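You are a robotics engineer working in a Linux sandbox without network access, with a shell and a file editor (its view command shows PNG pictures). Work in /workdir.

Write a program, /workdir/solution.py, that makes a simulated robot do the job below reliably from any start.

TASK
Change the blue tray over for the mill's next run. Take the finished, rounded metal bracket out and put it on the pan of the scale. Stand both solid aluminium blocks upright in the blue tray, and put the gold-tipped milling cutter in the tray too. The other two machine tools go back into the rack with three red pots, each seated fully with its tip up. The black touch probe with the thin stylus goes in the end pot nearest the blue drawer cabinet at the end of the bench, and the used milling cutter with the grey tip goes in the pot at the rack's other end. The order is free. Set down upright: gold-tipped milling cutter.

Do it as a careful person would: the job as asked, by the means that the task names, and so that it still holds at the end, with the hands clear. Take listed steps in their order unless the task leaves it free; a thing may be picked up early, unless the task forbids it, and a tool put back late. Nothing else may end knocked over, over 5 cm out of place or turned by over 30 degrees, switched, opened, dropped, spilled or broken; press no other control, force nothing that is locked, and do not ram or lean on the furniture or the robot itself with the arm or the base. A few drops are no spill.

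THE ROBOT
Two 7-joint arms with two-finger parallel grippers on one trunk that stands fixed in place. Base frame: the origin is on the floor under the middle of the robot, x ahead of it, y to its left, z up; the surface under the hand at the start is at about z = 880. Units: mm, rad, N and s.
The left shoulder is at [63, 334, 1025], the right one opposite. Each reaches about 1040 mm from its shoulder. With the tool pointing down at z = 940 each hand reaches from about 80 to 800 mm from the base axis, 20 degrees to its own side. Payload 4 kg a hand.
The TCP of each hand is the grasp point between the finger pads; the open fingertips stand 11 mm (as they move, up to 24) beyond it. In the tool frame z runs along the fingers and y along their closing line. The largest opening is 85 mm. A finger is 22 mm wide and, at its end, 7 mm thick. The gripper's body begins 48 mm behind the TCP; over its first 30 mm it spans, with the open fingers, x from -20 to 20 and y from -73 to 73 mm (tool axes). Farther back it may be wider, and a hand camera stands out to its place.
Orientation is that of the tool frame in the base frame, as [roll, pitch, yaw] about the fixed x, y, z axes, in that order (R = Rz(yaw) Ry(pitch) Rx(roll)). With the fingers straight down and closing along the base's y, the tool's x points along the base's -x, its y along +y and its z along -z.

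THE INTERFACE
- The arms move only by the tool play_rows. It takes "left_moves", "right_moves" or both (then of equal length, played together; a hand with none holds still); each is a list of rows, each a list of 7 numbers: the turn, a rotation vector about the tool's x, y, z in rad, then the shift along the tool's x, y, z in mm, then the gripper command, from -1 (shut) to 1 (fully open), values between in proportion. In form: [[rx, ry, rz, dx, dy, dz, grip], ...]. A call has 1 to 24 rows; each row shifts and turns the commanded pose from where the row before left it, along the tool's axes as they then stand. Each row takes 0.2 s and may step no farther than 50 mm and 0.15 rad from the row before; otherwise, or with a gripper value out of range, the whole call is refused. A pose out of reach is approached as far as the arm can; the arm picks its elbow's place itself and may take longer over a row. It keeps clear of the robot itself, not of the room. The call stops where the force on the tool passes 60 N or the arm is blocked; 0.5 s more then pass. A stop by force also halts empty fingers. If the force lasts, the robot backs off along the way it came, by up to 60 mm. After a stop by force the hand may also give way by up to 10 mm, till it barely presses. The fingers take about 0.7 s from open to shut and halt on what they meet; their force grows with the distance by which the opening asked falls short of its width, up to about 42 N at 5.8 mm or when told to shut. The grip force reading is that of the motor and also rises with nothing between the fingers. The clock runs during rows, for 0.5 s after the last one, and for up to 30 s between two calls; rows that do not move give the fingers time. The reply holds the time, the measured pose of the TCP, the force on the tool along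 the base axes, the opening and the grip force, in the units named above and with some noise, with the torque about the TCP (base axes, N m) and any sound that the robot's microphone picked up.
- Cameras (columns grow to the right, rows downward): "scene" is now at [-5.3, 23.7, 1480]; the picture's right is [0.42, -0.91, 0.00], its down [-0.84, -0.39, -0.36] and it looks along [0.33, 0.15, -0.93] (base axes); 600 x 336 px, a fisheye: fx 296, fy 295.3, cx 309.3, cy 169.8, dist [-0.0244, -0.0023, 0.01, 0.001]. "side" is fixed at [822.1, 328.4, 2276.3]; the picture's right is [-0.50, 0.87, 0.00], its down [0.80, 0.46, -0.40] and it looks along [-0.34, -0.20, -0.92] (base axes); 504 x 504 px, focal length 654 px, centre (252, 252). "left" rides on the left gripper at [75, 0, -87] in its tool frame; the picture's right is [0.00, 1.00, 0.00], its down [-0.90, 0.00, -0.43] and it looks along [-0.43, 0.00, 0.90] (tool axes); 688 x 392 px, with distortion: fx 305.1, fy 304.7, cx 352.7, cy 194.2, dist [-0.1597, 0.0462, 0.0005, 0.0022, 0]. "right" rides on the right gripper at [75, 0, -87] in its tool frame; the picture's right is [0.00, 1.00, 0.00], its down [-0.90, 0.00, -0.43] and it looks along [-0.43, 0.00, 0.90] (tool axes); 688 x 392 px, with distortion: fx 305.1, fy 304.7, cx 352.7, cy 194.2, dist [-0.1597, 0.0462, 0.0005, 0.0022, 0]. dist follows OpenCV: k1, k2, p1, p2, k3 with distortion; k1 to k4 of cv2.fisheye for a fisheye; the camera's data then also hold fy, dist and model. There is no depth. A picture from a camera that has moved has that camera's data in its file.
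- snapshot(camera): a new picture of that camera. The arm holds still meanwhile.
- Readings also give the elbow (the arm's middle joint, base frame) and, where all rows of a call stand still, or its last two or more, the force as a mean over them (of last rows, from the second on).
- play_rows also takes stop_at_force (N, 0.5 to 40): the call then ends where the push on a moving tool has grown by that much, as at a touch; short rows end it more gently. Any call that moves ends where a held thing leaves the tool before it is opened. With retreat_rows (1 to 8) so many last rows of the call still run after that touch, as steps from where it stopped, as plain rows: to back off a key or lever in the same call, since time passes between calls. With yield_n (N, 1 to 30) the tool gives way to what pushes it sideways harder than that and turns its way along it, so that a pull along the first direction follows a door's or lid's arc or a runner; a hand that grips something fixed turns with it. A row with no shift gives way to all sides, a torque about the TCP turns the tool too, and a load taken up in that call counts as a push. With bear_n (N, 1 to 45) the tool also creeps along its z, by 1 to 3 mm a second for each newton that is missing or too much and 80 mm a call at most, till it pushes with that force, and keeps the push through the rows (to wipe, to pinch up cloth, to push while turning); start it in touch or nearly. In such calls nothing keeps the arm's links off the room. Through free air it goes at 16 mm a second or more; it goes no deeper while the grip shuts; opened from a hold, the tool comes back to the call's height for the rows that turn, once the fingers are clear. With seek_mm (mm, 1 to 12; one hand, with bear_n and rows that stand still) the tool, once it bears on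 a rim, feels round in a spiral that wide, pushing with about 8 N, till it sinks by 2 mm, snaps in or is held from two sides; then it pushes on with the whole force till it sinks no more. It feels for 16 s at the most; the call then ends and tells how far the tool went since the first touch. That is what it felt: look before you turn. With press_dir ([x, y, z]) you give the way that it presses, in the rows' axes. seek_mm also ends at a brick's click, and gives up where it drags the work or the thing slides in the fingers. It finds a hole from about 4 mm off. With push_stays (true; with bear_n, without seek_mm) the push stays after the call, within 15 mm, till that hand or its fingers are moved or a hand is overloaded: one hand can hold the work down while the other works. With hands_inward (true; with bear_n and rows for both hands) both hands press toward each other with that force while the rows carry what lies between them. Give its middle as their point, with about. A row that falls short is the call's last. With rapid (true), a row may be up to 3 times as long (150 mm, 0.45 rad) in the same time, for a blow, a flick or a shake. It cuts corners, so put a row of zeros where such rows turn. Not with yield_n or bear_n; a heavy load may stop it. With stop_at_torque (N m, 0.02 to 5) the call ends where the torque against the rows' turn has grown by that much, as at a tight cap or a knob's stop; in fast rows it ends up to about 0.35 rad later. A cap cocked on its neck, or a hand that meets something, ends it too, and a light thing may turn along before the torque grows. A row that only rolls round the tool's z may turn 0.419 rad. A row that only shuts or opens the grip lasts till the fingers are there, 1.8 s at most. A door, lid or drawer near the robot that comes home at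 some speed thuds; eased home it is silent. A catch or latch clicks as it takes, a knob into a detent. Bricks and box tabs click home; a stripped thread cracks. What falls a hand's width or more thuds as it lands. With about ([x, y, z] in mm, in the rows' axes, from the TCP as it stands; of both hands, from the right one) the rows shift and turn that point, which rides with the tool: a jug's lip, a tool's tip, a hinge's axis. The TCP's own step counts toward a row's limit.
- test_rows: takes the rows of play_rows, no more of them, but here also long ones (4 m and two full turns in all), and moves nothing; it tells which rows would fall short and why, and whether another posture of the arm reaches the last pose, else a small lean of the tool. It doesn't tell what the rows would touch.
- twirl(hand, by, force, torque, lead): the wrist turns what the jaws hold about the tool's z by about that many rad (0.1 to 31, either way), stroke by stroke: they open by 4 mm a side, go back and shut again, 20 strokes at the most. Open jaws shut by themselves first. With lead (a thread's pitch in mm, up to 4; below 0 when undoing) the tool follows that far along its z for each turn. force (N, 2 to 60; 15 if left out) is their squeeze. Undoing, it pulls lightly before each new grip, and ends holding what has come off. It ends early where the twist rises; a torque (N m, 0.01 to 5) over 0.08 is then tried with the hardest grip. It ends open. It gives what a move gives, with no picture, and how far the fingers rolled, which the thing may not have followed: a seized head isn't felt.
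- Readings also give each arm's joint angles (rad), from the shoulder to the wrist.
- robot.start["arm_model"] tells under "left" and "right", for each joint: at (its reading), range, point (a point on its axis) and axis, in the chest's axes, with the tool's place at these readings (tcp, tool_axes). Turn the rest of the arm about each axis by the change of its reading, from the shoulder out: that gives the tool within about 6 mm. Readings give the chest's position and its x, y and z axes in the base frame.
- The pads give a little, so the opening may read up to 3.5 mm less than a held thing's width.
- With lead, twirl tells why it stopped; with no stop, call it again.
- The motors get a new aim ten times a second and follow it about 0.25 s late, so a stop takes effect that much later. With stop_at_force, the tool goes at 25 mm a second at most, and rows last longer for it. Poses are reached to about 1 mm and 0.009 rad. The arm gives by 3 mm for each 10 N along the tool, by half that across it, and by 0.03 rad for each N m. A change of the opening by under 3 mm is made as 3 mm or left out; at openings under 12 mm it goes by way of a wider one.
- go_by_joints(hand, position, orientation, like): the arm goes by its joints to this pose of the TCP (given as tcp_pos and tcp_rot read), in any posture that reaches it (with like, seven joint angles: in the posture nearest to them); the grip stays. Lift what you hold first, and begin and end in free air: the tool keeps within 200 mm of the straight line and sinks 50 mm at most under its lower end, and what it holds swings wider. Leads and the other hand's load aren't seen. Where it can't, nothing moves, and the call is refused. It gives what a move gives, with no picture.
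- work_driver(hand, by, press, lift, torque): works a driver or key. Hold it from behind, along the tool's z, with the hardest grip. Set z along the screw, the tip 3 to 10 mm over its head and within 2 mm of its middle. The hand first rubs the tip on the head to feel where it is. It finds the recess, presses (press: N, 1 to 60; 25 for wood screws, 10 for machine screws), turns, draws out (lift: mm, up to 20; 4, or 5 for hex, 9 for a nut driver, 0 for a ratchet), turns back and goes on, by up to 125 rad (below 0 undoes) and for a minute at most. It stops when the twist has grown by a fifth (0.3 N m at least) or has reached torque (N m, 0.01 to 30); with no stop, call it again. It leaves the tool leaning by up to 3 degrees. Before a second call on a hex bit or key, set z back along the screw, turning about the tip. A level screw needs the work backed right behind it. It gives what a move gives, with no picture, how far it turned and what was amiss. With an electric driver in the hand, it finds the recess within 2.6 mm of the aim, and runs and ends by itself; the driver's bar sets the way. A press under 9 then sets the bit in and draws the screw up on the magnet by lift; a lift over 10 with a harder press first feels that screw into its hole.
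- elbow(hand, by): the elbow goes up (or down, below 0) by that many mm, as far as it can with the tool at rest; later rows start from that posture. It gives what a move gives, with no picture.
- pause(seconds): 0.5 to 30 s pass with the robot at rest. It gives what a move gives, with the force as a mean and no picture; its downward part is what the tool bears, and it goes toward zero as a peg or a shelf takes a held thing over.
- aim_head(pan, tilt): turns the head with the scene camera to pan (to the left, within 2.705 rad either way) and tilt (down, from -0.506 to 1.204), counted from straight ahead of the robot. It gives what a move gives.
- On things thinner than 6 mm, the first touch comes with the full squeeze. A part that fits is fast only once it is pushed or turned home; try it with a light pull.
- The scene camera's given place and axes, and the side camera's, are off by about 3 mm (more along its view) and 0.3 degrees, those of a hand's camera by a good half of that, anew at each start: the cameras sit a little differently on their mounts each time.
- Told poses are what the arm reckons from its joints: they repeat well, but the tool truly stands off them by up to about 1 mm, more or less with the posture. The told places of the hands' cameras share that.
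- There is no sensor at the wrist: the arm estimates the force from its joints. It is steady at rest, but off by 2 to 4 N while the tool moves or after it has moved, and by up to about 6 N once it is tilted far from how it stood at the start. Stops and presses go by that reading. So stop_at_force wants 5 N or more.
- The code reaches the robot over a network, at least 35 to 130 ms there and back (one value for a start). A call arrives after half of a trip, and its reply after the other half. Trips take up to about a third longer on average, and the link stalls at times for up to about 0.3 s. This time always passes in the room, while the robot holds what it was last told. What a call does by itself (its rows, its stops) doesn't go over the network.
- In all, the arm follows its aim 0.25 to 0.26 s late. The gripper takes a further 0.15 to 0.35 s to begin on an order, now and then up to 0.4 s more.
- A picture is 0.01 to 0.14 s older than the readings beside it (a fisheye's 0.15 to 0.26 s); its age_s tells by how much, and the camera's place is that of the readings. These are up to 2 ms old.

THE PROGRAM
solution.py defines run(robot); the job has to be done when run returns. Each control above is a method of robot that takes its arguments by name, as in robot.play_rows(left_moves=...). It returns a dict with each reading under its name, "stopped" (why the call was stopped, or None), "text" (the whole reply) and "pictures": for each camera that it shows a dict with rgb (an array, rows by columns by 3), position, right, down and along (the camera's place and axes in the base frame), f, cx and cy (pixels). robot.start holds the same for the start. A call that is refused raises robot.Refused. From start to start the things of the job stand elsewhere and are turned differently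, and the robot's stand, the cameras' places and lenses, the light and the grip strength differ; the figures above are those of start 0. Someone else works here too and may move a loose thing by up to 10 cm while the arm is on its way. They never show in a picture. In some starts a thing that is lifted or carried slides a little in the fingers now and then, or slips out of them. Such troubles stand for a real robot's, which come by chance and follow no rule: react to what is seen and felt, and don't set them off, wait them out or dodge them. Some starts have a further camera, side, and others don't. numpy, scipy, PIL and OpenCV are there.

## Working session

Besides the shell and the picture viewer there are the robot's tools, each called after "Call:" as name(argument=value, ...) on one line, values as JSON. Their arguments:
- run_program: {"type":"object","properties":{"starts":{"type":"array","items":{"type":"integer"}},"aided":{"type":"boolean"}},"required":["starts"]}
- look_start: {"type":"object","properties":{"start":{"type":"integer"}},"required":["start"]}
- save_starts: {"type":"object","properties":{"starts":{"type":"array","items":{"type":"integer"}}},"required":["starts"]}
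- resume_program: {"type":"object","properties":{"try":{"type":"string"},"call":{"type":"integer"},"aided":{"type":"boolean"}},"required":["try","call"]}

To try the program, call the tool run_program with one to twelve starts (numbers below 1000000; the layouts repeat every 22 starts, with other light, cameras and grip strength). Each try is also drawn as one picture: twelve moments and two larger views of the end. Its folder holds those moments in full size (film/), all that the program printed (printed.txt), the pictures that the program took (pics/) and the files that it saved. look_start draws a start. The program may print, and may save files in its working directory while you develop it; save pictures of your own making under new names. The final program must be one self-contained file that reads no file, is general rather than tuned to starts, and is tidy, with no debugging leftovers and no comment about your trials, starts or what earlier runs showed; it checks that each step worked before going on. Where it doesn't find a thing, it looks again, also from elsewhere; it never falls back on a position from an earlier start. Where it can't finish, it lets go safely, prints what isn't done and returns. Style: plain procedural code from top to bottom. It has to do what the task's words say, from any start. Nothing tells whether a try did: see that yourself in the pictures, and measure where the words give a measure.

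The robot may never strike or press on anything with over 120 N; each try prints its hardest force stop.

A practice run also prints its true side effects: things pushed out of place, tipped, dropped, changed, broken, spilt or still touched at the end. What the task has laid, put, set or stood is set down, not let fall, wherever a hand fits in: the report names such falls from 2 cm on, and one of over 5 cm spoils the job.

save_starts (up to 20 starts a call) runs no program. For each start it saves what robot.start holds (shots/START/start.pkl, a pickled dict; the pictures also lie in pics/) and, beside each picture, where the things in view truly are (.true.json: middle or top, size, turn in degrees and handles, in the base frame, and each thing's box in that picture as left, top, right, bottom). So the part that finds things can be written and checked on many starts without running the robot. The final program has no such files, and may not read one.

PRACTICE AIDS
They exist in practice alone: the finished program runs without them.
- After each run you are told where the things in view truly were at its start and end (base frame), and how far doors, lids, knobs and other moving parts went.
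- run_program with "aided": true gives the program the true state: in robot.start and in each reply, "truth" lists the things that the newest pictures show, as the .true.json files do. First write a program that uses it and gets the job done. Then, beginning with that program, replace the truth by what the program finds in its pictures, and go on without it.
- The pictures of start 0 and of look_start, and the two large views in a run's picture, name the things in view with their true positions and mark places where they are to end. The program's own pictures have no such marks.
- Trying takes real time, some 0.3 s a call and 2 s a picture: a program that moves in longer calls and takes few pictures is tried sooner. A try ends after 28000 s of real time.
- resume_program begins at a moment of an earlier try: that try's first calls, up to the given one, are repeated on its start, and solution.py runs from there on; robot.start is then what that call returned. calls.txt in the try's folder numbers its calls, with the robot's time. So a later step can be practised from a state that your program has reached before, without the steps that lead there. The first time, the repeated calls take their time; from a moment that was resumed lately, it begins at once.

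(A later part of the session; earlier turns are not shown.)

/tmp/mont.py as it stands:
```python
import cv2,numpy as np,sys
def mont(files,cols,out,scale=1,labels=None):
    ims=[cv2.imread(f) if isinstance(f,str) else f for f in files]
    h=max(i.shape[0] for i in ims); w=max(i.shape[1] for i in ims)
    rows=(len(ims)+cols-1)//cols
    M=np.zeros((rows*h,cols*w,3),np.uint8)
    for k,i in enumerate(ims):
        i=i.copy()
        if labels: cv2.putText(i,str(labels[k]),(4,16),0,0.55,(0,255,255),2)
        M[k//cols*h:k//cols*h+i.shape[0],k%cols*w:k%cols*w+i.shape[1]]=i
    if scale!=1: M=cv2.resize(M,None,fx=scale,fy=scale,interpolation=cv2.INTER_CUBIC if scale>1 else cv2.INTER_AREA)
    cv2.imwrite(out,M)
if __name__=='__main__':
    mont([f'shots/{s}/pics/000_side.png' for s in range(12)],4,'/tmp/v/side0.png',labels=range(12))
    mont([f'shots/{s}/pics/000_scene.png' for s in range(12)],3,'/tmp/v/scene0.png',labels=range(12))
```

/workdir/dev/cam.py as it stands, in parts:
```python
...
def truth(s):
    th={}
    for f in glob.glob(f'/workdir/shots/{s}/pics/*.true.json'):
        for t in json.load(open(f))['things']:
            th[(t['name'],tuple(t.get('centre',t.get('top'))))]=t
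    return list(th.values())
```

View /tmp/v/a.png

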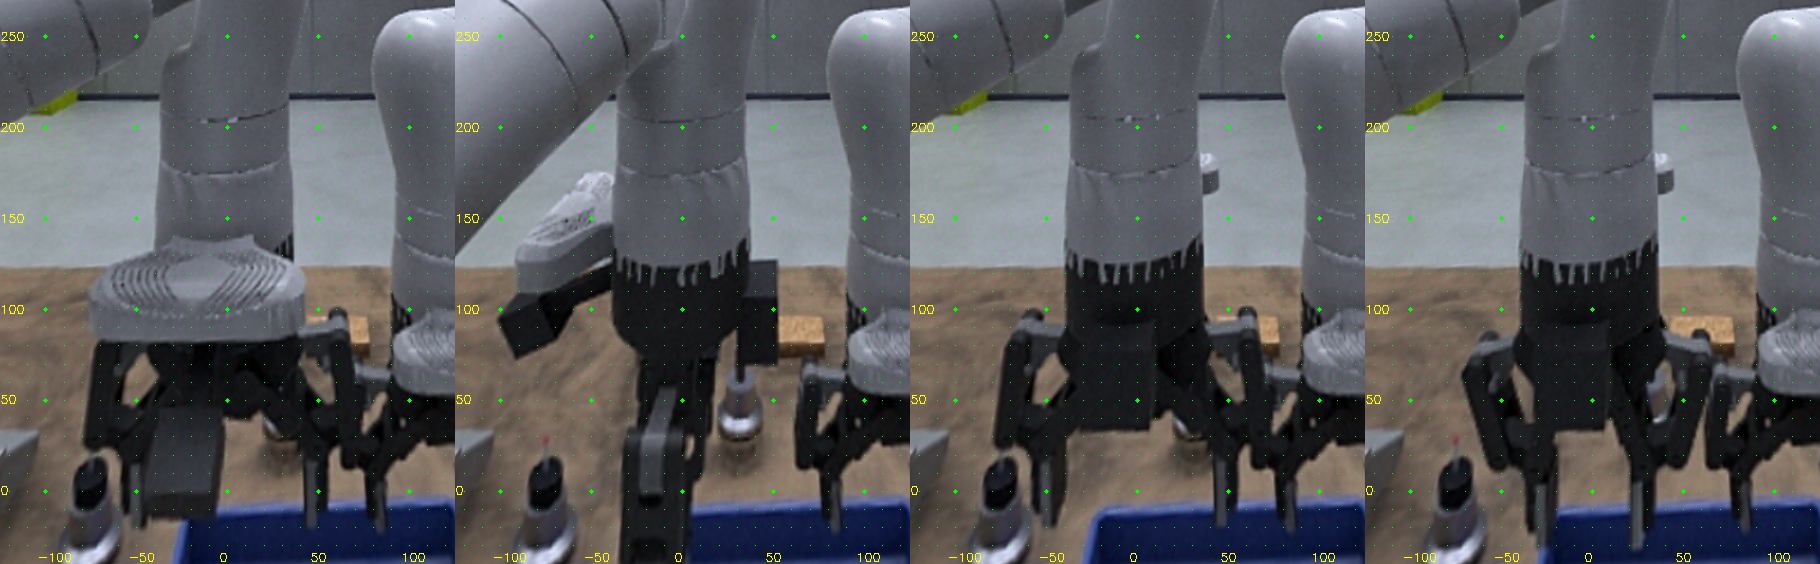

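```bash
cd /workdir/dev; cat > p1_head.py <<'E'
"""Change the blue tray over: bracket onto the scale, blocks and gold cutter into the tray, other tools into the rack.

Lengths are in mm, angles in rad, places in the base frame. A thing is a dict: kind, xy, yaw and z (of its foot).
"""
import cv2
import numpy as np
from scipy.spatial.transform import Rotation

HANDS = ("left", "right")
UP = np.array([0.0, 0.0, 1.0])
BENCH = 880.0
TRAY_FLOOR = BENCH + 4
POT_FLOOR = BENCH + 13
POT_RIM = BENCH + 46
PAN = BENCH + 105
POT_PITCH = 120.0

# Bulk of each kind in its own axes: middle x, y, half length, half width, corner radius, bottom, top.
HOLDER = [(0, 0, 32, 32, 32, 0, 58), (0, 0, 22, 22, 22, 58, 96)]
BULK = {
    "scale": [(30, 0, 170, 160, 0, 0, 105), (-142, 0, 18, 20, 0, 0, 320), (-140, 0, 22, 95, 0, 310, 420)],
    "tray": [(0, 97, 150, 3, 0, 0, 60), (0, -97, 150, 3, 0, 0, 60),
             (147, 0, 3, 100, 0, 0, 60), (-147, 0, 3, 100, 0, 0, 60)],
    "rack": [(0, 0, 180, 48, 0, 0, 12), (0, 0, 157, 37, 37, 0, 46)],
    "bracket": [(0, 0, 64, 35, 0, 0, 50), (44, 0, 20, 9, 0, 0, 96), (12, 0, 14, 9, 0, 0, 78)],
    "block": [(0, 0, 65, 35, 0, 0, 100)],
    "gold": HOLDER + [(0, 0, 8, 8, 8, 96, 142)],
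    "used": HOLDER + [(0, 0, 8, 8, 8, 96, 142)],
    "probe": HOLDER + [(0, 0, 16, 16, 16, 96, 120), (0, 0, 3, 3, 3, 120, 156)],
}
TOOLS = ("gold", "used", "probe")
HEAD_MAST = (0, 0, 0, 55, 45, 30, 800, 1560)
CLUTTER_TOP = BENCH + 215

# Balls that cover the hand behind its fingers, in tool axes: x, y, z, radius.
HAND_BALLS = np.array([
    (0, 0, -68, 20), (0, 0, -108, 40), (0, 0, -145, 42), (0, 0, -185, 42), (0, 0, -225, 42), (0, 0, -268, 48),
    (80, 0, -92, 26), (64, 24, -136, 30), (64, -24, -136, 30), (-40, 0, -86, 20), (-40, 0, -112, 20),
    (0, 52, -80, 21), (0, -52, -80, 21)], float)

# Ways to take each kind: lean of the hand from straight down, grip point along the thing's x and over its foot.
GRIPS = {
    "block": [(0.0, 0, 78), (0.26, 0, 79), (0.52, 0, 81)],
    "bracket": [(0.0, 8, 77), (0.26, 8, 78), (0.52, 8, 79), (0.78, 8, 80)],
    "gold": [(0.0, 0, 100), (0.72, 0, 85), (0.95, 0, 84)],
    "used": [(0.0, 0, 100), (0.72, 0, 85), (0.95, 0, 84)],
    "probe": [(0.0, 0, 121), (0.72, 0, 85), (0.95, 0, 84)],
}
STANDOFF = 105.0
E
cat > p2_plan.py <<'E'


# ---------------------------------------------------------------- geometry

def turn_z(angle):
    return Rotation.from_rotvec(np.multiply.outer(angle, UP)).as_matrix()


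def wrap(angle, period=2 * np.pi):
    return (angle + period / 2) % period - period / 2


def hand_axes(heading, lean=0.0):
    """Tool axes with the fingers leaning from straight down toward the heading and the camera on that side."""
    return turn_z(heading) @ Rotation.from_rotvec([0, -lean, 0]).as_matrix() @ np.diag([1.0, -1.0, -1.0])


def spot_on(thing, x, y=0.0):
    return thing["xy"] + turn_z(thing["yaw"])[:2, :2] @ [x, y]


def solids_of(things):
    """Upright rounded boxes, a row each: x, y, yaw, half length, half width, corner radius, bottom, top."""
    return np.array([(*spot_on(t, x, y), t["yaw"], hx, hy, corner, t["z"] + low, t["z"] + top)
                     for t in things for x, y, hx, hy, corner, low, top in BULK[t["kind"]]]).reshape(-1, 8)


def flat_distance(points, solid):
    x, y, yaw, hx, hy, corner = solid[:6]
    dx, dy = points[..., 0] - x, points[..., 1] - y
    u = np.abs(dx * np.cos(yaw) + dy * np.sin(yaw)) - hx + corner
    v = np.abs(dy * np.cos(yaw) - dx * np.sin(yaw)) - hy + corner
    return np.hypot(np.maximum(u, 0), np.maximum(v, 0)) + np.minimum(np.maximum(u, v), 0) - corner


def distance(points, solids):
    nearest = np.full(points.shape[:-1], 500.0)
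    for solid in solids:
        flat = flat_distance(points, solid)
        high = np.maximum(solid[6] - points[..., 2], points[..., 2] - solid[7])
        gap = np.hypot(np.maximum(flat, 0), np.maximum(high, 0)) + np.minimum(np.maximum(flat, high), 0)
        nearest = np.minimum(nearest, gap)
    return nearest


def skin(thing):
    """Points on the edges of a thing's bulk."""
    points = []
    for x, y, hx, hy, corner, low, top in BULK[thing["kind"]]:
        if corner:
            rim = [(hx * np.cos(a), hx * np.sin(a)) for a in np.arange(8) * np.pi / 4]
        else:
            rim = [(hx * u, hy * v) for u in (-1, -0.5, 0, 0.5, 1) for v in (-1, 1)] + [(hx, 0), (-hx, 0)]
        points += [(*spot_on(thing, x + u, y + v), thing["z"] + z) for u, v in rim for z in (low, top)]
    return np.array(points)


# ---------------------------------------------------------------- arm model

def make_arm(start, hand):
    arm = {key: np.array(start["arm_model"][hand][key], float)
           for key in ("at", "range", "point", "axis", "tcp", "tool_axes")}
    arm["axis"] /= np.linalg.norm(arm["axis"], axis=1, keepdims=True)
    arm["cross"] = np.cross(np.eye(3), arm["axis"][:, None])
    arm["chest"] = np.array(start["chest position"], float)
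    points, axes, tcp, tool = (part[0] for part in frames(arm, np.zeros((1, 7))))
    arm.update(shoulder=points[1], lengths=np.diff([*points[1::2, 2], tcp[2]]), signs=np.sign(axes[::2, 2]), rest=tool)
    return arm


def frames(arm, postures):
    """Joint points, joint axes, TCP and tool axes for each posture."""
    turn, shift = np.tile(np.eye(3), (len(postures), 1, 1)), arm["chest"]
    points, axes = [], []
    for angle, point, axis, cross in zip((postures - arm["at"]).T, arm["point"], arm["axis"], arm["cross"]):
        points.append(turn @ point + shift)
        axes.append(turn @ axis)
        angle = angle[:, None, None]
        turn = turn @ (np.eye(3) + np.sin(angle) * cross + (1 - np.cos(angle)) * (cross @ cross))
        shift = points[-1] - turn @ point
    return np.stack(points, 1), np.stack(axes, 1), turn @ arm["tcp"] + shift, turn @ arm["tool_axes"].T


def settle(arm, postures, places, tools, rounds=2):
    """Least joint motion to the poses, as the arm makes it in rows. Gives the postures and the miss in mm."""
    for done in range(rounds + 1):
        points, axes, tcp, tool = frames(arm, postures)
        error = np.hstack([(places - tcp) / 300, np.cross(tool, tools, axis=1).sum(2) / 2])
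        if done == rounds:
            return postures, np.linalg.norm(error, axis=1) * 300
        rates = np.concatenate([np.cross(axes, tcp[:, None] - points) / 300, axes], 2)
        pull = np.linalg.solve(rates.transpose(0, 2, 1) @ rates + 1e-3 * np.eye(6), error[..., None])
        postures = postures + np.clip((rates @ pull)[..., 0], -0.3, 0.3)


def joint_room(arm, postures):
    """How far the postures keep from the joints' ends and from a stretched elbow."""
    room = np.minimum(postures - arm["range"][:, 0], arm["range"][:, 1] - postures).min(-1)
    return np.minimum(room, postures[..., 3] - 0.3)


def zyz(turns, flip):
    middle = flip * np.arccos(np.clip(turns[:, 2, 2], -1, 1))
    first = np.arctan2(flip * turns[:, 1, 2], flip * turns[:, 0, 2])
    return first, middle, np.arctan2(flip * turns[:, 2, 1], -flip * turns[:, 2, 0])


def postures_for(arm, places, tools, swivels=(-0.7, -0.35, 0.0, 0.35, 0.7)):
    """Postures that reach the poses, with the elbow swung from its top place. Gives the pose numbers and postures."""
    number, swivel, flip = (a.ravel() for a in np.meshgrid(np.arange(len(places)), swivels, (1, -1), indexing="ij"))
    upper, fore, hand = arm["lengths"]
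    reach = places[number] - hand * tools[number, :, 2] - arm["shoulder"]
    far = np.linalg.norm(reach, axis=1, keepdims=True)
    along = reach / far
    side = np.cross(UP, along)
    side /= np.linalg.norm(side, axis=1, keepdims=True) + 1e-9
    hinge = np.cos(swivel)[:, None] * side + np.sin(swivel)[:, None] * np.cross(along, side)
    rise = np.arccos(np.clip((upper ** 2 + far ** 2 - fore ** 2) / (2 * upper * far), -1, 1))
    bend = np.arccos(np.clip((far[:, 0] ** 2 - upper ** 2 - fore ** 2) / (2 * upper * fore), -1, 1))
    bone = np.cos(rise) * along + np.sin(rise) * np.cross(along, hinge)
    shoulder = np.stack([np.cross(hinge, bone), hinge, bone], 2)
    elbow = shoulder @ Rotation.from_rotvec(np.outer(bend, [0, 1, 0])).as_matrix()
    wrist = elbow.transpose(0, 2, 1) @ tools[number] @ arm["rest"].T
    postures = np.stack([*zyz(shoulder, flip), bend, *zyz(wrist, 1)], 1)
    postures[:, ::2] *= arm["signs"]
    postures, miss = settle(arm, postures, places[number], tools[number], 5)
    postures = wrap(postures)
    good = (miss < 0.5) & (joint_room(arm, postures) > 0.08)
    return number[good], postures[good]


def finger_balls(opening):
    half, tip = opening / 2, 24 - 13 * (opening / 85) ** 3
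    pads = [(x, half + 4, tip - back, 5) for x in (-7, 7) for back in (4, 18, 32)]
    balls = np.array(pads + [(0, half + 12, tip - 48, 17), (0, 0.6 * half + 28, tip - 70, 18)])
    return np.vstack([balls, balls * [1, -1, 1, 1]])


def link_balls(points):
    """Middles and radii of balls that cover the upper arm and the forearm."""
    middles = [points[:, 1] + t * (points[:, 3] - points[:, 1]) for t in np.linspace(0.25, 1, 6)]
    middles += [points[:, 3] + t * (points[:, 5] - points[:, 3]) for t in np.linspace(0.14, 1, 7)]
    return np.stack(middles, 1), np.array([52.0] * 5 + [62.0] + [50.0] * 6 + [56.0])


def carried(tcp, tool, points):
    return tcp[:, None] + points[..., :3] @ tool.transpose(0, 2, 1)


def arm_solids(arm, posture):
    points, _, tcp, tool = frames(arm, np.array([posture], float))
    links, radii = link_balls(points)
    balls = [*zip(links[0], radii), (arm["shoulder"], 65), (arm["shoulder"] - 90 * UP, 60)]
    balls += [(tcp[0] - back * tool[0, :, 2], radius) for back, radius in ((30, 65), (120, 90), (220, 45))]
    return np.array([(x, y, 0, r, r, r, z - r, z + r) for (x, y, z), r in balls])


def clearance(arm, postures, solids, opening=85.0, target=()):
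    """Free space round the arm in each posture. The fingers may touch the target, the rest may come near it."""
    points, _, tcp, tool = frames(arm, postures)
    links, radii = link_balls(points)
    over_clutter = np.where(links[..., 0] > arm["shoulder"][0] + 90, links[..., 2] - CLUTTER_TOP, 500.0)
    gap = (np.minimum(distance(links, solids), over_clutter) - radii).min(1)
    body, fingers = carried(tcp, tool, HAND_BALLS), finger_balls(opening)
    gap = np.minimum(gap, (np.minimum(distance(body, solids), distance(body, target) + 25) - HAND_BALLS[:, 3]).min(1))
    return np.minimum(gap, (distance(carried(tcp, tool, fingers), solids) - fingers[:, 3]).min(1) + 6)


# ---------------------------------------------------------------- planning

def sweep(arm, postures, places, tools, steps, solids, opening, target=(), shift=0.0, turn=0.0, load=None):
    """Follow a straight shift with a turn about the vertical. Gives the end postures and the least margin in mm."""
    margin = np.full(len(postures), 100.0)
    for share in np.arange(1, steps + 1) / steps:
        place, tool = places + share * shift, turn_z(share * turn) @ tools
        postures, miss = settle(arm, postures, place, tool)
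        margin = np.minimum(margin, clearance(arm, postures, solids, opening, target))
        margin = np.minimum(margin, np.where(miss < 2, 200 * (joint_room(arm, postures) - 0.04), -100.0))
        if load is not None:
            margin = np.minimum(margin, distance(carried(place, tool, load), solids).min(1) + 8)
    return postures, margin


def grips_on(thing):
    """Poses of the hand that hold the thing, with the cost of each."""
    headings = np.arange(12) * np.pi / 6 if thing["kind"] in TOOLS else thing["yaw"] + np.array([0, np.pi])
    grips = [([*spot_on(thing, x), thing["z"] + z], hand_axes(heading, lean), 12 * lean)
             for lean, x, z in GRIPS[thing["kind"]] for heading in headings]
    return [np.array(part) for part in zip(*grips)]


def carry_level(thing, route, solids):
    """The lowest height for the thing's foot that passes over all low things beside the route."""
    line = np.vstack([np.linspace(a, b, 20) for a, b in zip(route, route[1:])])
    radius = 32 if thing["kind"] in TOOLS else 74
    tops = [s[7] for s in solids if s[7] < CLUTTER_TOP and flat_distance(line, s).min() < radius + 20]
    return max(tops + [thing["z"]]) + 26


def routes_to(thing, goal, solids):
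    """Ways for the thing to the goal: its corners, carrying height, turn about the vertical and cost."""
    middle, ahead = (thing["xy"] + goal["xy"]) / 2, goal["xy"] - thing["xy"]
    aside = np.array([-ahead[1], ahead[0]]) / max(np.linalg.norm(ahead), 1)
    turns = wrap(goal["yaw"] - thing["yaw"], goal["period"]) + goal["period"] * np.arange(-8, 9)
    routes = []
    for bow in (0, -110, 110):
        corner = middle + bow * aside
        level = max(carry_level(thing, [thing["xy"], corner, goal["xy"]], solids), goal["z"] + 26)
        cost = goal["cost"] + abs(bow) / 30 + (level - BENCH) / 40
        routes += [(*corner, *goal["xy"], level, goal["z"], turn, cost + 1.5 * abs(turn))
                   for turn in turns if abs(turn) < 3.3]
    return routes


def best_carries(arm, postures, places, tools, costs, thing, goals, solids, opening, keep=2500):
    """Try every route from every gripping posture. Gives rows of posture number, route and merit, best first."""
    routes = np.array([route for goal in goals for route in routes_to(thing, goal, solids)])
    number, route = (a.ravel() for a in np.meshgrid(np.arange(len(postures)), np.arange(len(routes)), indexing="ij"))
    route = routes[route]
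    foot = np.array([*thing["xy"], thing["z"]])
    offset, tool = places[number] - foot, tools[number]
    corners = [np.c_[np.tile(foot[:2], (len(route), 1)), route[:, 4]], route[:, [0, 1, 4]], route[:, [2, 3, 4]],
               route[:, [2, 3, 5]]]
    turns = [np.zeros(len(route)), route[:, 6] / 2, route[:, 6], route[:, 6]]
    ways = np.stack([c + (turn_z(t) @ offset[..., None])[..., 0] for c, t in zip(corners, turns)], 1)
    wrists = ways - arm["lengths"][2] * np.stack([(turn_z(t) @ tool)[..., 2] for t in turns], 1) - arm["shoulder"]
    span = np.linalg.norm(wrists, axis=2)
    cost = costs[number] + route[:, 7]
    alive = np.flatnonzero((span.max(1) < arm["lengths"][:2].sum() - 8) & (span.min(1) > 245))
    alive = alive[np.argsort(cost[alive])[:keep]]
    posture, place, tool = postures[number[alive]], places[number[alive]], tool[alive]
    load = (skin(thing) - place[:, None]) @ tool
    margin = np.full(len(alive), 30.0)
    for leg, steps in enumerate((3, 10, 10, 3)):
        if not len(alive):
            break
        turn = route[alive, 6] / 2 * (leg in (1, 2))
        width = opening + 24 * (leg == 3)
        posture, least = sweep(arm, posture, place, tool, steps, solids, min(width, 85), (), ways[alive, leg] - place,
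                               turn, load if leg in (1, 2) else None)
        margin = np.minimum(margin, least)
        good = margin > 8
        place, tool = ways[alive, leg][good], (turn_z(turn) @ tool)[good]
        alive, posture, load, margin = alive[good], posture[good], load[good], margin[good]
    merit = margin - cost[alive]
    return [(number[alive[i]], route[alive[i]], merit[i]) for i in np.argsort(-merit)]


def plan_transfer(arm, thing, goals, solids, opening):
    """Ways for one arm to take the thing to one of the goals, best first."""
    places, tools, costs = grips_on(thing)
    back = STANDOFF * tools[:, :, 2]
    grip, above = postures_for(arm, places - back, tools)
    if not len(grip):
        return []
    holding, margin = sweep(arm, above, (places - back)[grip], tools[grip], 4, solids, 85.0, solids_of([thing]),
                            back[grip])
    good = margin > 8
    grip, above, holding = grip[good], above[good], holding[good]
    costs = costs[grip] + np.maximum(30 - margin[good], 0) + np.abs(above[:, [2, 4]]).sum(1)
    carries = best_carries(arm, holding, places[grip], tools[grip], costs, thing, goals, solids, opening)
    return [{"grip": grip[n], "posture": above[n], "route": route, "merit": merit} for n, route, merit in carries]
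E
cat > layouts.py <<'E'
import sys; sys.path.insert(0,'/workdir/dev')
import numpy as np
from cam import truth
def world_of(tr):
    W={}; nb=0; pots={}
    for t in tr:
        n=t['name']; p=np.array(t.get('centre',t.get('top'))[:2],float); y=np.radians(t.get('yaw',0)); z=t.get('foot_top_z',[880])[0]
        def put(k,kind,yaw): W[k]=dict(kind=kind,xy=p,yaw=yaw,z=float(z))
        if n=='milled bracket': put('bracket','bracket',y-np.pi)
        elif n=='aluminium block': nb+=1; put(f'block{nb}','block',y)
        elif n=='parts scale pan': put('scale','scale',y-np.pi/2)
        elif n=='parts tray': W['tray']=dict(kind='tray',xy=p,yaw=y,z=880.)
        elif n=='touch probe': put('probe','probe',0)
        elif n=='used milling cutter': put('used','used',0)
        elif n=='gold-tipped milling cutter': put('gold','gold',0)
        elif 'rack pot' in n: pots[n[0]]=p
    if len(pots)==2: W['rack']=dict(kind='rack',xy=(pots['l']+pots['r'])/2,yaw=np.pi/2,z=880.)
    if 'tray' not in W and 'bracket' in W: W['tray']=dict(kind='tray',xy=W['bracket']['xy'].copy(),yaw=np.radians(92),z=880.)
    return W
def layout(s): return world_of(truth(s%22))
E
cat > /tmp/t1.py <<'E'
import sys,time,pickle; sys.path.insert(0,'/workdir/dev')
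exec(open('/workdir/dev/p1_head.py').read()+open('/workdir/dev/p2_plan.py').read())
from layouts import layout
np.set_printoptions(precision=2,suppress=True,linewidth=200)
st=pickle.load(open('/workdir/shots/0/start.pkl','rb'))
arms={h:make_arm(st,h) for h in HANDS}
park={}
for h,s in zip(HANDS,(1,-1)):
    n,q=postures_for(arms[h],np.array([[110,s*600,1260.]]),hand_axes(np.pi)[None],(0,)); print(h,q); park[h]=q[0]
def goals(W,n):
    if n=='bracket': return [dict(xy=spot_on(W['scale'],x,y),z=PAN,yaw=0,period=np.pi/6,cost=abs(y)/30+abs(x)/20) for x,y in [(0,0),(0,-65),(30,-65),(-25,-65)]]
    if n[:5]=='block': return [dict(xy=spot_on(W['tray'],x),z=TRAY_FLOOR,yaw=W['tray']['yaw']+np.pi/2,period=np.pi,cost=0) for x in (-90,90) if not any(np.linalg.norm(W[b]['xy']-spot_on(W['tray'],x))<50 for b in('block1','block2'))]
    if n=='gold': return [dict(xy=spot_on(W['tray'],0),z=TRAY_FLOOR,yaw=0,period=np.pi/6,cost=0)]
    return [dict(xy=spot_on(W['rack'],-120 if n=='probe' else 120),z=POT_FLOOR,yaw=0,period=np.pi/6,cost=0)]
for s in range(22):
    W=layout(s); out=[]; t0=time.time()
    for n in ['bracket','block1','block2','gold','used','probe']:
        best=None
        for h in HANDS:
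            o=HANDS[h=='left']
            sol=np.vstack([solids_of([t for k,t in W.items() if k!=n]),HEAD_MAST,arm_solids(arms[o],park[o])])
            p=plan_transfer(arms[h],W[n],goals(W,n),sol,{'bra':18,'blo':70}.get(n[:3],42))
            if p and(best is None or p[0]['merit']>best[1]['merit']): best=(h,p[0])
        if best:
            h,p=best; nh=12 if n in TOOLS else 2
            out.append(f"{n[:2]} {h[0]} l{GRIPS[W[n]['kind']][p['grip']//nh][0]} m{p['merit']:.0f}")
            r=p['route']; W[n].update(xy=r[2:4],z=r[5],yaw=W[n]['yaw']+r[6])
        else:
            out.append(n[:2]+' NONE'); g=goals(W,n)[0]; W[n].update(xy=g['xy'],z=g['z'],yaw=g['yaw'])
    print(s,' | '.join(out),f'{time.time()-t0:.0f}s',flush=True)
E
OMP_NUM_THREADS=1 python3 /tmp/t1.py
```

```text
left []Traceback (most recent call last):
  File "/tmp/t1.py", line 9, in <module>
    n,q=postures_for(arms[h],np.array([[110,s*600,1260.]]),hand_axes(np.pi)[None],(0,)); print(h,q); park[h]=q[0]
                                                                                                             ~^^^
IndexError: index 0 is out of bounds for axis 0 with size 0
```

```bash
cd /workdir/dev; sed -i 's/s\*600,1260\./s*600,1230./' /tmp/t1.py; OMP_NUM_THREADS=1 python3 /tmp/t1.py
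```

```text
left [[-1.39 -0.06  0.01  1.32  0.    1.88 -1.75]]
right [[-1.39 -0.06  0.    1.33  0.    1.88 -1.75]]
0 br l l0.26 m23 | bl r l0.0 m15 | bl l l0.0 m15 | go r l0.0 m27 | us l l0.72 m15 | pr l l0.72 m15 18s
1 br l l0.0 m27 | bl r l0.0 m13 | bl r l0.0 m16 | go l l0.0 m27 | us l l0.72 m15 | pr l l0.72 m15 15s
2 br l l0.52 m11 | bl r l0.0 m15 | bl l l0.26 m10 | go r l0.0 m26 | us r l0.72 m14 | pr l l0.72 m15 8s
3 br l l0.0 m25 | bl l l0.0 m14 | bl l l0.0 m6 | go l l0.0 m27 | us l l0.72 m14 | pr r l0.72 m16 16s
4 br NONE | bl l l0.52 m6 | bl r l0.26 m9 | go NONE | us NONE | pr r l0.72 m16 4s
5 br l l0.52 m10 | bl r l0.0 m12 | bl r l0.0 m12 | go r l0.0 m26 | us l l0.72 m4 | pr r l0.72 m16 8s
6 br l l0.0 m26 | bl r l0.0 m13 | bl r l0.0 m16 | go r l0.0 m27 | us r l0.72 m15 | pr r l0.72 m15 16s
7 br l l0.0 m25 | bl l l0.0 m13 | bl l l0.0 m11 | go l l0.0 m27 | us r l0.72 m15 | pr l l0.72 m14 16s
8 br l l0.26 m22 | bl r l0.0 m13 | bl r l0.0 m12 | go r l0.0 m27 | us l l0.72 m14 | pr r l0.72 m15 14s
9 br r l0.52 m14 | bl r l0.0 m14 | bl r l0.0 m-2 | go r l0.0 m27 | us l l0.72 m13 | pr r l0.72 m17 10s
10 br l l0.52 m13 | bl r l0.0 m12 | bl r l0.52 m-10 | go r l0.0 m27 | us NONE | pr r l0.72 m15 8s
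11 br l l0.26 m23 | bl l l0.0 m10 | bl r l0.26 m9 | go r l0.0 m27 | us r l0.72 m14 | pr l l0.72 m15 12s
12 br l l0.26 m23 | bl r l0.0 m10 | bl r l0.0 m13 | go r l0.0 m27 | us r l0.72 m14 | pr r l0.72 m16 12s
13 br r l0.52 m5 | bl r l0.0 m13 | bl r l0.0 m14 | go r l0.0 m27 | us r l0.72 m10 | pr r l0.72 m3 6s
14 br NONE | bl r l0.52 m6 | bl r l0.26 m7 | go NONE | us NONE | pr NONE 4s
15 br l l0.26 m23 | bl r l0.0 m12 | bl r l0.0 m12 | go r l0.0 m27 | us r l0.72 m15 | pr r l0.72 m16 14s
16 br l l0.0 m26 | bl l l0.26 m6 | bl r l0.52 m5 | go l l0.0 m27 | us r l0.72 m14 | pr l l0.72 m-7 13s
17 br r l0.78 m-7 | bl r l0.0 m14 | bl r l0.0 m14 | go r l0.0 m27 | us r l0.72 m6 | pr r l0.72 m16 7s
18 br l l0.26 m19 | bl r l0.0 m13 | bl r l0.0 m15 | go r l0.0 m27 | us r l0.72 m10 | pr r l0.72 m16 11s
19 br l l0.0 m27 | bl l l0.0 m8 | bl r l0.0 m14 | go l l0.0 m27 | us r l0.72 m13 | pr l l0.72 m15 14s
20 br l l0.26 m22 | bl l l0.0 m11 | bl r l0.26 m9 | go l l0.0 m27 | us r l0.72 m16 | pr l l0.0 m16 16s
21 br r l0.52 m-19 | bl r l0.0 m1 | bl r l0.26 m9 | go r l0.0 m13 | us NONE | pr r l0.72 m-17 5s
```

```bash
cd /workdir/dev; python3 - <<'E'
s=open('p2_plan.py').read()
a=s.index('def best_carries'); b=s.index('def plan_transfer')
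s=s[:a]+'''def carry_margins(arm, postures, places, tools, ways, turns, thing, solids, opening):
    """The least margin of each carry: up, over by two legs with half of the turn in each, and down."""
    margins, alive = np.full(len(postures), 30.0), np.arange(len(postures))
    loads = (skin(thing) - places[:, None]) @ tools
    for leg, steps in enumerate((3, 10, 10, 3)):
        across = leg in (1, 2)
        turn, width = turns[alive] / 2 * across, min(opening + 24 * (leg == 3), 85)
        postures, least = sweep(arm, postures, places, tools, steps, solids, width, (), ways[alive, leg] - places,
                                turn, loads[alive] if across else None)
        margins[alive] = np.minimum(margins[alive], least)
        good = least > LEAST_MARGIN
        if not good.any():
            break
        alive, postures, tools = alive[good], postures[good], (turn_z(turn) @ tools)[good]
        places = ways[alive, leg]
    return margins


def best_carries(arm, postures, places, tools, costs, thing, goals, solids, opening):
    """Try the routes from each gripping posture, the cheapest first. Gives posture number, route and merit."""
    routes = np.array([route for goal in goals for route in routes_to(thing, goal, solids)])
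    number, route = (a.ravel() for a in np.meshgrid(np.arange(len(postures)), np.arange(len(routes)), indexing="ij"))
    route, place, tool = routes[route], places[number], tools[number]
    feet = [np.c_[np.tile(thing["xy"], (len(route), 1)), route[:, 4]],
            route[:, [0, 1, 4]], route[:, [2, 3, 4]], route[:, [2, 3, 5]]]
    turns = [turn_z(share * route[:, 6]) for share in (0, 0.5, 1, 1)]
    offset = (place - [*thing["xy"], thing["z"]])[..., None]
    ways = np.stack([foot + (turn @ offset)[..., 0] for foot, turn in zip(feet, turns)], 1)
    wrists = ways - arm["lengths"][2] * np.stack([(turn @ tool)[..., 2] for turn in turns], 1)
    span = np.linalg.norm(wrists - arm["shoulder"], axis=2)
    cost = costs[number] + route[:, 7]
    order = np.flatnonzero((span.max(1) < arm["lengths"][:2].sum() - 10) & (span.min(1) > 245))
    order, found = order[np.argsort(cost[order])], []
    for first in range(0, min(len(order), 12000), 400):
        some = order[first:first + 400]
        if found and (found[0][2] > 30 - cost[some[0]] or first >= 4000):
            break
        margins = carry_margins(arm, postures[number[some]], place[some], tool[some], ways[some], route[some, 6],
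                                thing, solids, opening)
        found += [(number[i], route[i], margin - cost[i]) for i, margin in zip(some, margins) if margin > LEAST_MARGIN]
        found.sort(key=lambda carry: -carry[2])
    return found


'''+s[b:]
s=s.replace("good = margin > 8\n    grip, above","good = margin > LEAST_MARGIN\n    if not good.any():\n        return []\n    grip, above")
s+='''

def joint_paths_margin(arm, paths, solids, opening, steps=14):
    """The least clearance of each path; a path is a row of postures with straight joint motion between them."""
    shares = (np.arange(1, steps + 1) / steps)[:, None]
    samples = paths[:, :-1, None] + shares * np.diff(paths, axis=1)[:, :, None]
    samples = samples.reshape(-1, 7)
    height = frames(arm, samples)[2][:, 2] - (BENCH + 110)
    return np.minimum(clearance(arm, samples, solids, opening), height).reshape(len(paths), -1).min(1)


def plan_joint_path(arm, start, end, solids):
    """Postures that lead the open, empty hand from start to end with room to spare, or None."""
    wanted = min(45.0, *(clearance(arm, np.array([start, end]), solids) - 2))
    direct = np.array([[start, end]])
    if joint_paths_margin(arm, direct, solids, 85.0, 40)[0] >= wanted:
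        return direct[0]
    random, best = np.random.default_rng(0), (min(LEAST_MARGIN, wanted), None)
    for shares in ([0.5], [0.3, 0.7], [0.15, 0.5, 0.85]):
        vias = start + np.outer(shares, end - start) + random.normal(size=(300, len(shares), 7)) * VIA_SPREAD
        vias[..., 3] -= 0.2
        vias[..., 5] += 0.2
        vias = np.clip(vias, arm["range"][:, 0] + 0.1, arm["range"][:, 1] - 0.1)
        paths = np.concatenate([np.tile(start, (300, 1, 1)), vias, np.tile(end, (300, 1, 1))], 1)
        margins = np.minimum(joint_paths_margin(arm, paths, solids, 85.0), wanted)
        pick = np.argmax(margins - 2 * np.abs(np.diff(paths, axis=1))[..., :6].sum((1, 2)))
        if margins[pick] >= best[0]:
            best = (margins[pick], paths[pick])
        if best[0] >= wanted - 5 and best[1] is not None:
            break
    return best[1]
'''
open('p2_plan.py','w').write(s)
s=open('p1_head.py').read()
s+='''LEAST_MARGIN = 8.0
VIA_SPREAD = np.array([0.3, 0.25, 0.3, 0.25, 0.2, 0.2, 0.1])
'''
open('p1_head.py','w').write(s)
E
cat > p4_move.py <<'E'


# ---------------------------------------------------------------- moving

now = {}
arms = {}
grip_order = {hand: 1.0 for hand in HANDS}


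def command(control, **arguments):
    now.update(control(**arguments))
    return now["stopped"]


def pose_of(hand):
    return np.array(now[hand + "_tcp_pos"], float), Rotation.from_euler("xyz", now[hand + "_tcp_rot"]).as_matrix()


def posture_of(hand):
    return np.array(now[hand + "_joint angles"], float)


def glide(robot, hand, place, tool=None, step=30.0, **stops):
    """Go straight to the pose, easing in and out. Gives the reason if the move was stopped."""
    start, axes = pose_of(hand)
    shift = place - start
    turn = np.zeros(3) if tool is None else Rotation.from_matrix(axes.T @ tool).as_rotvec()
    length = max(np.linalg.norm(shift) / step, np.linalg.norm(turn) / 0.12, 1.0)
    calls = int(np.ceil(length / 20))
    count = int(np.ceil(length / calls)) + (0 if stops or length < 1.5 else 2)
    weights = np.minimum(np.minimum(np.arange(1, count + 1), np.arange(count, 0, -1)), 1 if stops else 3)
    weights = weights / weights.sum() / calls
    for _ in range(calls):
        rows = []
        for weight in weights:
            rows.append([*(weight * turn).tolist(), *(weight * shift @ axes).tolist(), grip_order[hand]])
            axes = axes @ Rotation.from_rotvec(weight * turn).as_matrix()
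        if command(robot.play_rows, **{hand + "_moves": rows}, **stops):
            return now["stopped"]
    return None


def set_opening(robot, hand, opening):
    grip_order[hand] = float(np.clip(opening / 42.5 - 1, -1, 1))
    command(robot.play_rows, **{hand + "_moves": [[0, 0, 0, 0, 0, 0, grip_order[hand]]] * 3})
    return now[hand + "_gripper_width"]


def go_by_joints(robot, hand, end, solids):
    """Take the empty hand to the posture on a clear path, in pieces short enough to stay near a straight line."""
    arm = arms[hand]
    path = plan_joint_path(arm, posture_of(hand), end, solids)
    if path is None:
        return False
    for a, b in zip(path, path[1:]):
        pieces = int(np.ceil(np.abs(b - a)[:6].max() / 0.7))
        postures = np.linspace(a, b, max(pieces, 1) + 1)[1:]
        for posture, place, tool in zip(postures, *frames(arm, postures)[2:]):
            try:
                if command(robot.go_by_joints, hand=hand, position=place.tolist(), like=posture.tolist(),
                           orientation=Rotation.from_matrix(tool).as_euler("xyz").tolist()):
                    return False
            except robot.Refused as refusal:
                print("A move was refused:", refusal)
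                return False
            log('gj', hand, len(path), posture, 'dq', posture_of(hand) - posture, now['time'])
    return True
E
cat > aid1.py <<'E'

import pickle
np.set_printoptions(precision=2, suppress=True, linewidth=200)
def log(*a): print(*a)
DATA=[]
def tw(tr,W):
    N=world_of(tr)
    for k,t in N.items():
        if k[:5]=='block':
            old=[b for b in('block1','block2') if b in W]
            d=[np.linalg.norm(W[b]['xy']-t['xy']) for b in old]
            k=old[int(np.argmin(d))] if d and (min(d)<110 or len(old)==2) else f'block{len(old)+1}'
        if k in W and np.linalg.norm(W[k]['xy']-t['xy'])>3: print('   moved',k,W[k]['xy'],t['xy'])
        W[k]=t
def snap(robot,cam,tag):
    r=robot.snapshot(camera=cam); DATA.append(dict(tag=tag,cam=cam,now={k:v for k,v in now.items() if k not in('pictures','text')},pic=r['pictures'][cam],truth=r.get('truth')))
    return r.get('truth')
def show(tr,name):
    key={'bracket':'milled bracket','block':'aluminium','gold':'gold','used':'used','probe':'touch'}[name.rstrip('12')]
    print('   truth',[(t['centre'],t['yaw'],t['tilt'],t['foot_top_z']) for t in tr if t['name'].startswith(key)])
def st(h,tag): print('  ',tag,round(now['time'],1),pose_of(h)[0],'F',now[h+'_force'],'T',now[h+'_torque'],'w',now[h+'_gripper_width'],now[h+'_grip_force'],now['stopped'],[l for l in now['text'].split('\n') if 'sound' in l or 'heard' in l])
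def goals(W,n):
    if n=='bracket': return [dict(xy=spot_on(W['scale'],x,y),z=PAN,yaw=0,period=np.pi/6,cost=abs(y)/30+abs(x)/20) for x,y in [(0,0),(0,-65),(30,-65),(-25,-65)]]
    if n[:5]=='block': return [dict(xy=spot_on(W['tray'],x),z=TRAY_FLOOR,yaw=W['tray']['yaw']+np.pi/2,period=np.pi,cost=0) for x in (-90,90) if not any(np.linalg.norm(W[b]['xy']-spot_on(W['tray'],x))<50 for b in('block1','block2'))]
    if n=='gold': return [dict(xy=spot_on(W['tray'],0),z=TRAY_FLOOR,yaw=0,period=np.pi/6,cost=0)]
    return [dict(xy=spot_on(W['rack'],-120 if n=='probe' else 120),z=POT_FLOOR,yaw=0,period=np.pi/6,cost=0)]
def run(robot):
    try: job(robot)
    finally: pickle.dump(DATA,open('data.pkl','wb'))
def job(robot):
    now.update(robot.start); W={}; tw(now['truth'],W); park={}
    for h,s in zip(HANDS,(1,-1)):
        arms[h]=make_arm(robot.start,h)
        park[h]=postures_for(arms[h],np.array([[110,s*600,1230.]]),hand_axes(np.pi)[None],(0,))[1][0]
    def sol(h,skip=None):
        o=HANDS[h=='left']; return np.vstack([solids_of([t for k,t in W.items() if k!=skip]),HEAD_MAST,arm_solids(arms[o],park[o])])
    for pan in (0.7,0.0):
        command(robot.aim_head,pan=pan,tilt=0.9); tw(snap(robot,'scene','first'),W)
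    for h in HANDS: print(go_by_joints(robot,h,park[h],sol(h)))
    for pan in (0.6,-0.3,0.1):
        command(robot.aim_head,pan=pan,tilt=0.9); tw(snap(robot,'scene','parked'),W)
    last=None
    for n in ['bracket','block1','block2','gold','used','probe']:
        wid={'bra':18,'blo':70}.get(n[:3],42)
        plans=[(p,h) for h in HANDS for p in plan_transfer(arms[h],W[n],goals(W,n),sol(h,n),wid)[:1]]
        if not plans: print('NO PLAN',n); continue
        p,h=max(plans,key=lambda a:a[0]['merit']); print('==',n,h,p)
        if last and last!=h: go_by_joints(robot,last,park[last],sol(last))
        last=h
        if not go_by_joints(robot,h,p['posture'],sol(h)): print('NO PATH'); continue
        old=W[n]['xy'].copy(); tr=snap(robot,h,'above '+n); tw(tr,W); show(tr,n)
        P,T,_=grips_on(W[n]); place,tool=P[p['grip']],T[p['grip']]
        glide(robot,h,place-STANDOFF*tool[:,2],tool); glide(robot,h,place-50*tool[:,2],tool); glide(robot,h,place,tool,stop_at_force=10); st(h,'down'); glide(robot,h,place,tool); st(h,'down2')
        snap(robot,h,'at '+n)
        set_opening(robot,h,0); st(h,'shut'); show(snap(robot,h,'shut '+n),n)
        r=p['route']; off=pose_of(h)[0]-[*W[n]['xy'],W[n]['z']]; tool=pose_of(h)[1]
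        glide(robot,h,np.r_[W[n]['xy'],r[4]]+off,tool,step=15); st(h,'lift'); show(snap(robot,h,'lift '+n),n)
        for xy,t in((r[:2],r[6]/2),(r[2:4],r[6])):
            glide(robot,h,np.r_[xy,r[4]]+turn_z(t)@off,turn_z(t)@tool); st(h,'carry')
        show(snap(robot,h,'over '+n),n)
        end=np.r_[r[2:4],r[5]]+turn_z(r[6])@off; tool=turn_z(r[6])@tool
        glide(robot,h,end+UP*(45 if n in('used','probe') else 20),tool,step=15); st(h,'near'); show(snap(robot,h,'near '+n),n)
        glide(robot,h,end-UP*15,tool,step=2.5,stop_at_force=7); st(h,'touch'); print('   end',end); show(snap(robot,h,'touch '+n),n)
        set_opening(robot,h,wid+24); st(h,'open')
        glide(robot,h,pose_of(h)[0]-STANDOFF*tool[:,2]); set_opening(robot,h,85)
        W[n].update(xy=r[2:4],z=r[5]); tr=snap(robot,h,'after '+n); show(tr,n); tw(tr,W)
    go_by_joints(robot,last,park[last],sol(last)); snap(robot,'scene','end')
E
(cat p1_head.py p2_plan.py p4_move.py; sed -n '/^def world_of/,/return W/p' layouts.py; cat aid1.py) > ../solution.py
```

```text
(no output)
```

Call:
run_program(starts=[1], aided=true)

```text
start 1: the program ran to its end; ended at 333 s after 179 calls; force stops 0; side effects: none; picture: runs/006_start1/film.png
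truly, at the start (base frame, mm): milled bracket middle [470.0, -83.0, 932.0], turned 90.0 degrees; parts scale pan top [480.0, 447.0, 985.0], turned 90.0 degrees; aluminium block middle [214.0, 128.0, 930.0], turned -85.0 degrees; parts tray top [470.0, -83.0, 884.0], turned 92.0 degrees; aluminium block middle [456.0, 148.0, 930.0], turned 0.0 degrees; used milling cutter middle [704.0, -9.0, 951.0], turned 100.0 degrees; right tool rack pot top [240.0, -30.0, 892.0], turned 90.0 degrees; touch probe middle [634.0, 192.0, 958.0], turned 151.0 degrees; left tool rack pot top [240.0, -270.0, 892.0], turned 90.0 degrees; gold-tipped milling cutter middle [240.0, -150.0, 964.0], turned 90.0 degrees; parts tray middle [470.0, -83.0, 910.0], turned 92.0 degrees; parts scale middle [500.0, 447.0, 1090.0], turned 90.0 degrees; oil brush middle [280.0, -500.0, 979.0], turned 90.0 degrees
truly, at the end (base frame, mm): milled bracket middle [480.0, 448.0, 1033.0], turned 90.0 degrees; parts scale pan top [480.0, 447.0, 985.0], turned 90.0 degrees; aluminium block middle [472.0, -173.0, 934.0], turned 2.0 degrees; parts tray top [470.0, -83.0, 884.0], turned 92.0 degrees; aluminium block middle [454.0, 106.0, 930.0], turned 2.0 degrees; used milling cutter middle [240.0, -30.0, 964.0], turned 10.0 degrees; right tool rack pot top [240.0, -30.0, 892.0], turned 90.0 degrees; touch probe middle [239.0, -270.0, 971.0], turned -150.0 degrees; left tool rack pot top [240.0, -270.0, 892.0], turned 90.0 degrees; gold-tipped milling cutter middle [240.0, -150.0, 964.0], turned 88.0 degrees; oil brush middle [280.0, -500.0, 979.0], turned 90.0 degrees; measuring jug middle [300.0, -700.0, 952.0], turned 110.0 degrees; brush pot middle [280.0, -500.0, 935.0], turned 90.0 degrees; lid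 middle [310.0, -910.0, 1063.0], turned 90.0 degrees
truly, parts that move: height gauge slider slides from 0 (shut) to 160 (open) mm: 2.3 at the start, 2.3 to 2.3 on the way, 2.3 at the end; parts scale tare button slides from 0 (shut) to 2 (open) mm: -0 at the start, -0 to -0 on the way, -0 at the end
 267.3
gj left 3 [-1.39 -0.16 -0.45  1.15  0.13  1.62 -1.1 ] dq [-0.04  0.   -0.03 -0.01 -0.01  0.01  0.01] 270.0
gj left 3 [-1.39 -0.06  0.01  1.33  0.    1.88 -1.75] dq [-0.08  0.   -0.07 -0.   -0.01 -0.    0.01] 272.6
gj right 2 [-0.79  0.1   0.17  1.34 -0.24  1.61 -1.05] dq [ 0.02  0.    0.02  0.   -0.    0.   -0.  ] 275.5
gj right 2 [-0.22  0.27  0.3   1.34 -0.48  1.34 -0.34] dq [-0.01 -0.   -0.02 -0.    0.01 -0.   -0.  ] 278.3
gj right 2 [ 0.34  0.43  0.43  1.35 -0.73  1.07  0.36] dq [-0.02 -0.01 -0.04  0.    0.03 -0.02 -0.02] 281.2
gj right 2 [ 0.9   0.6   0.56  1.36 -0.97  0.81  1.07] dq [-0.03 -0.01 -0.06 -0.    0.04 -0.02 -0.02] 284.0
   truth [([634.0, 192.0, 958.0], 151.0, 0, [880.0, 1036.0])]
   down 289.0 [632.8 192.2 965. ] F [-0.7, -0.2, 1.2] T [-0.32, -0.39, 0.19] w 85.2 0.0 None []
   down2 289.9 [634.3 192.  964.8] F [-1.3, -0.5, 0.3] T [-0.21, -0.55, 0.06] w 85.2 0.1 None []
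   shut 292.5 [634.1 191.8 964.8] F [-1.2, -1.9, 0.0] T [-0.01, -0.49, 0.11] w 43.1 36.5 None []
   truth [([634.0, 192.0, 958.0], 150.0, 0, [880.0, 1036.0])]
   lift 296.2 [ 634.5  192.9 1095.1] F [1.0, -1.4, -9.1] T [0.03, -0.1, 0.18] w 43.1 36.7 None []
   truth [([635.0, 194.0, 1089.0], 150.0, 0, [1010.0, 1167.0])]
   carry 300.3 [ 437.6  -39.8 1094.2] F [0.3, -0.6, -8.2] T [-0.21, -0.1, 0.14] w 43.1 36.8 None []
   carry 303.7 [ 240.4 -270.5 1093.7] F [-0.2, 0.7, -7.1] T [-0.33, -0.09, 0.15] w 43.1 36.4 None []
   truth [([240.0, -270.0, 1088.0], -150.0, 1, [1009.0, 1166.0])]
   near 305.8 [ 240.8 -269.6 1022.9] F [0.2, 0.4, -6.4] T [-0.42, -0.24, 0.21] w 43.1 36.4 None []
   truth [([240.0, -269.0, 1017.0], -149.0, 0, [939.0, 1095.0])]
   touch 311.7 [ 239.9 -270.5  977.1] F [-0.5, 0.1, -6.8] T [-0.3, -0.17, 0.15] w 43.1 36.2 stopped in row 9 (right hand): the force on the tool changed by as much as was asked; the commanded pose now lies on the row's line, as far along as the tool got []
   end [ 240.22 -270.01  977.8 ]
   truth [([239.0, -270.0, 971.0], -150.0, 0, [893.0, 1049.0])]
   open 313.6 [ 239.8 -270.4  977.1] F [-0.7, 0.4, 0.2] T [-0.27, -0.17, 0.13] w 66.3 0.0 None []
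   truth [([239.0, -270.0, 971.0], -150.0, 0, [893.0, 1049.0])]
gj right 2 [-0.43  0.13  0.46  1.69 -0.26  1.81  1.3 ] dq [ 0.    0.    0.01 -0.   -0.    0.    0.  ] 322.6
gj right 2 [-0.91  0.04  0.23  1.51 -0.13  1.84 -0.23] dq [ 0.24  0.    0.25  0.   -0.    0.01  0.02] 327.7
gj right 2 [-1.39 -0.06  0.    1.33  0.    1.88 -1.75] dq [ 0.03  0.    0.03 -0.01 -0.    0.   -0.  ] 332.9
```

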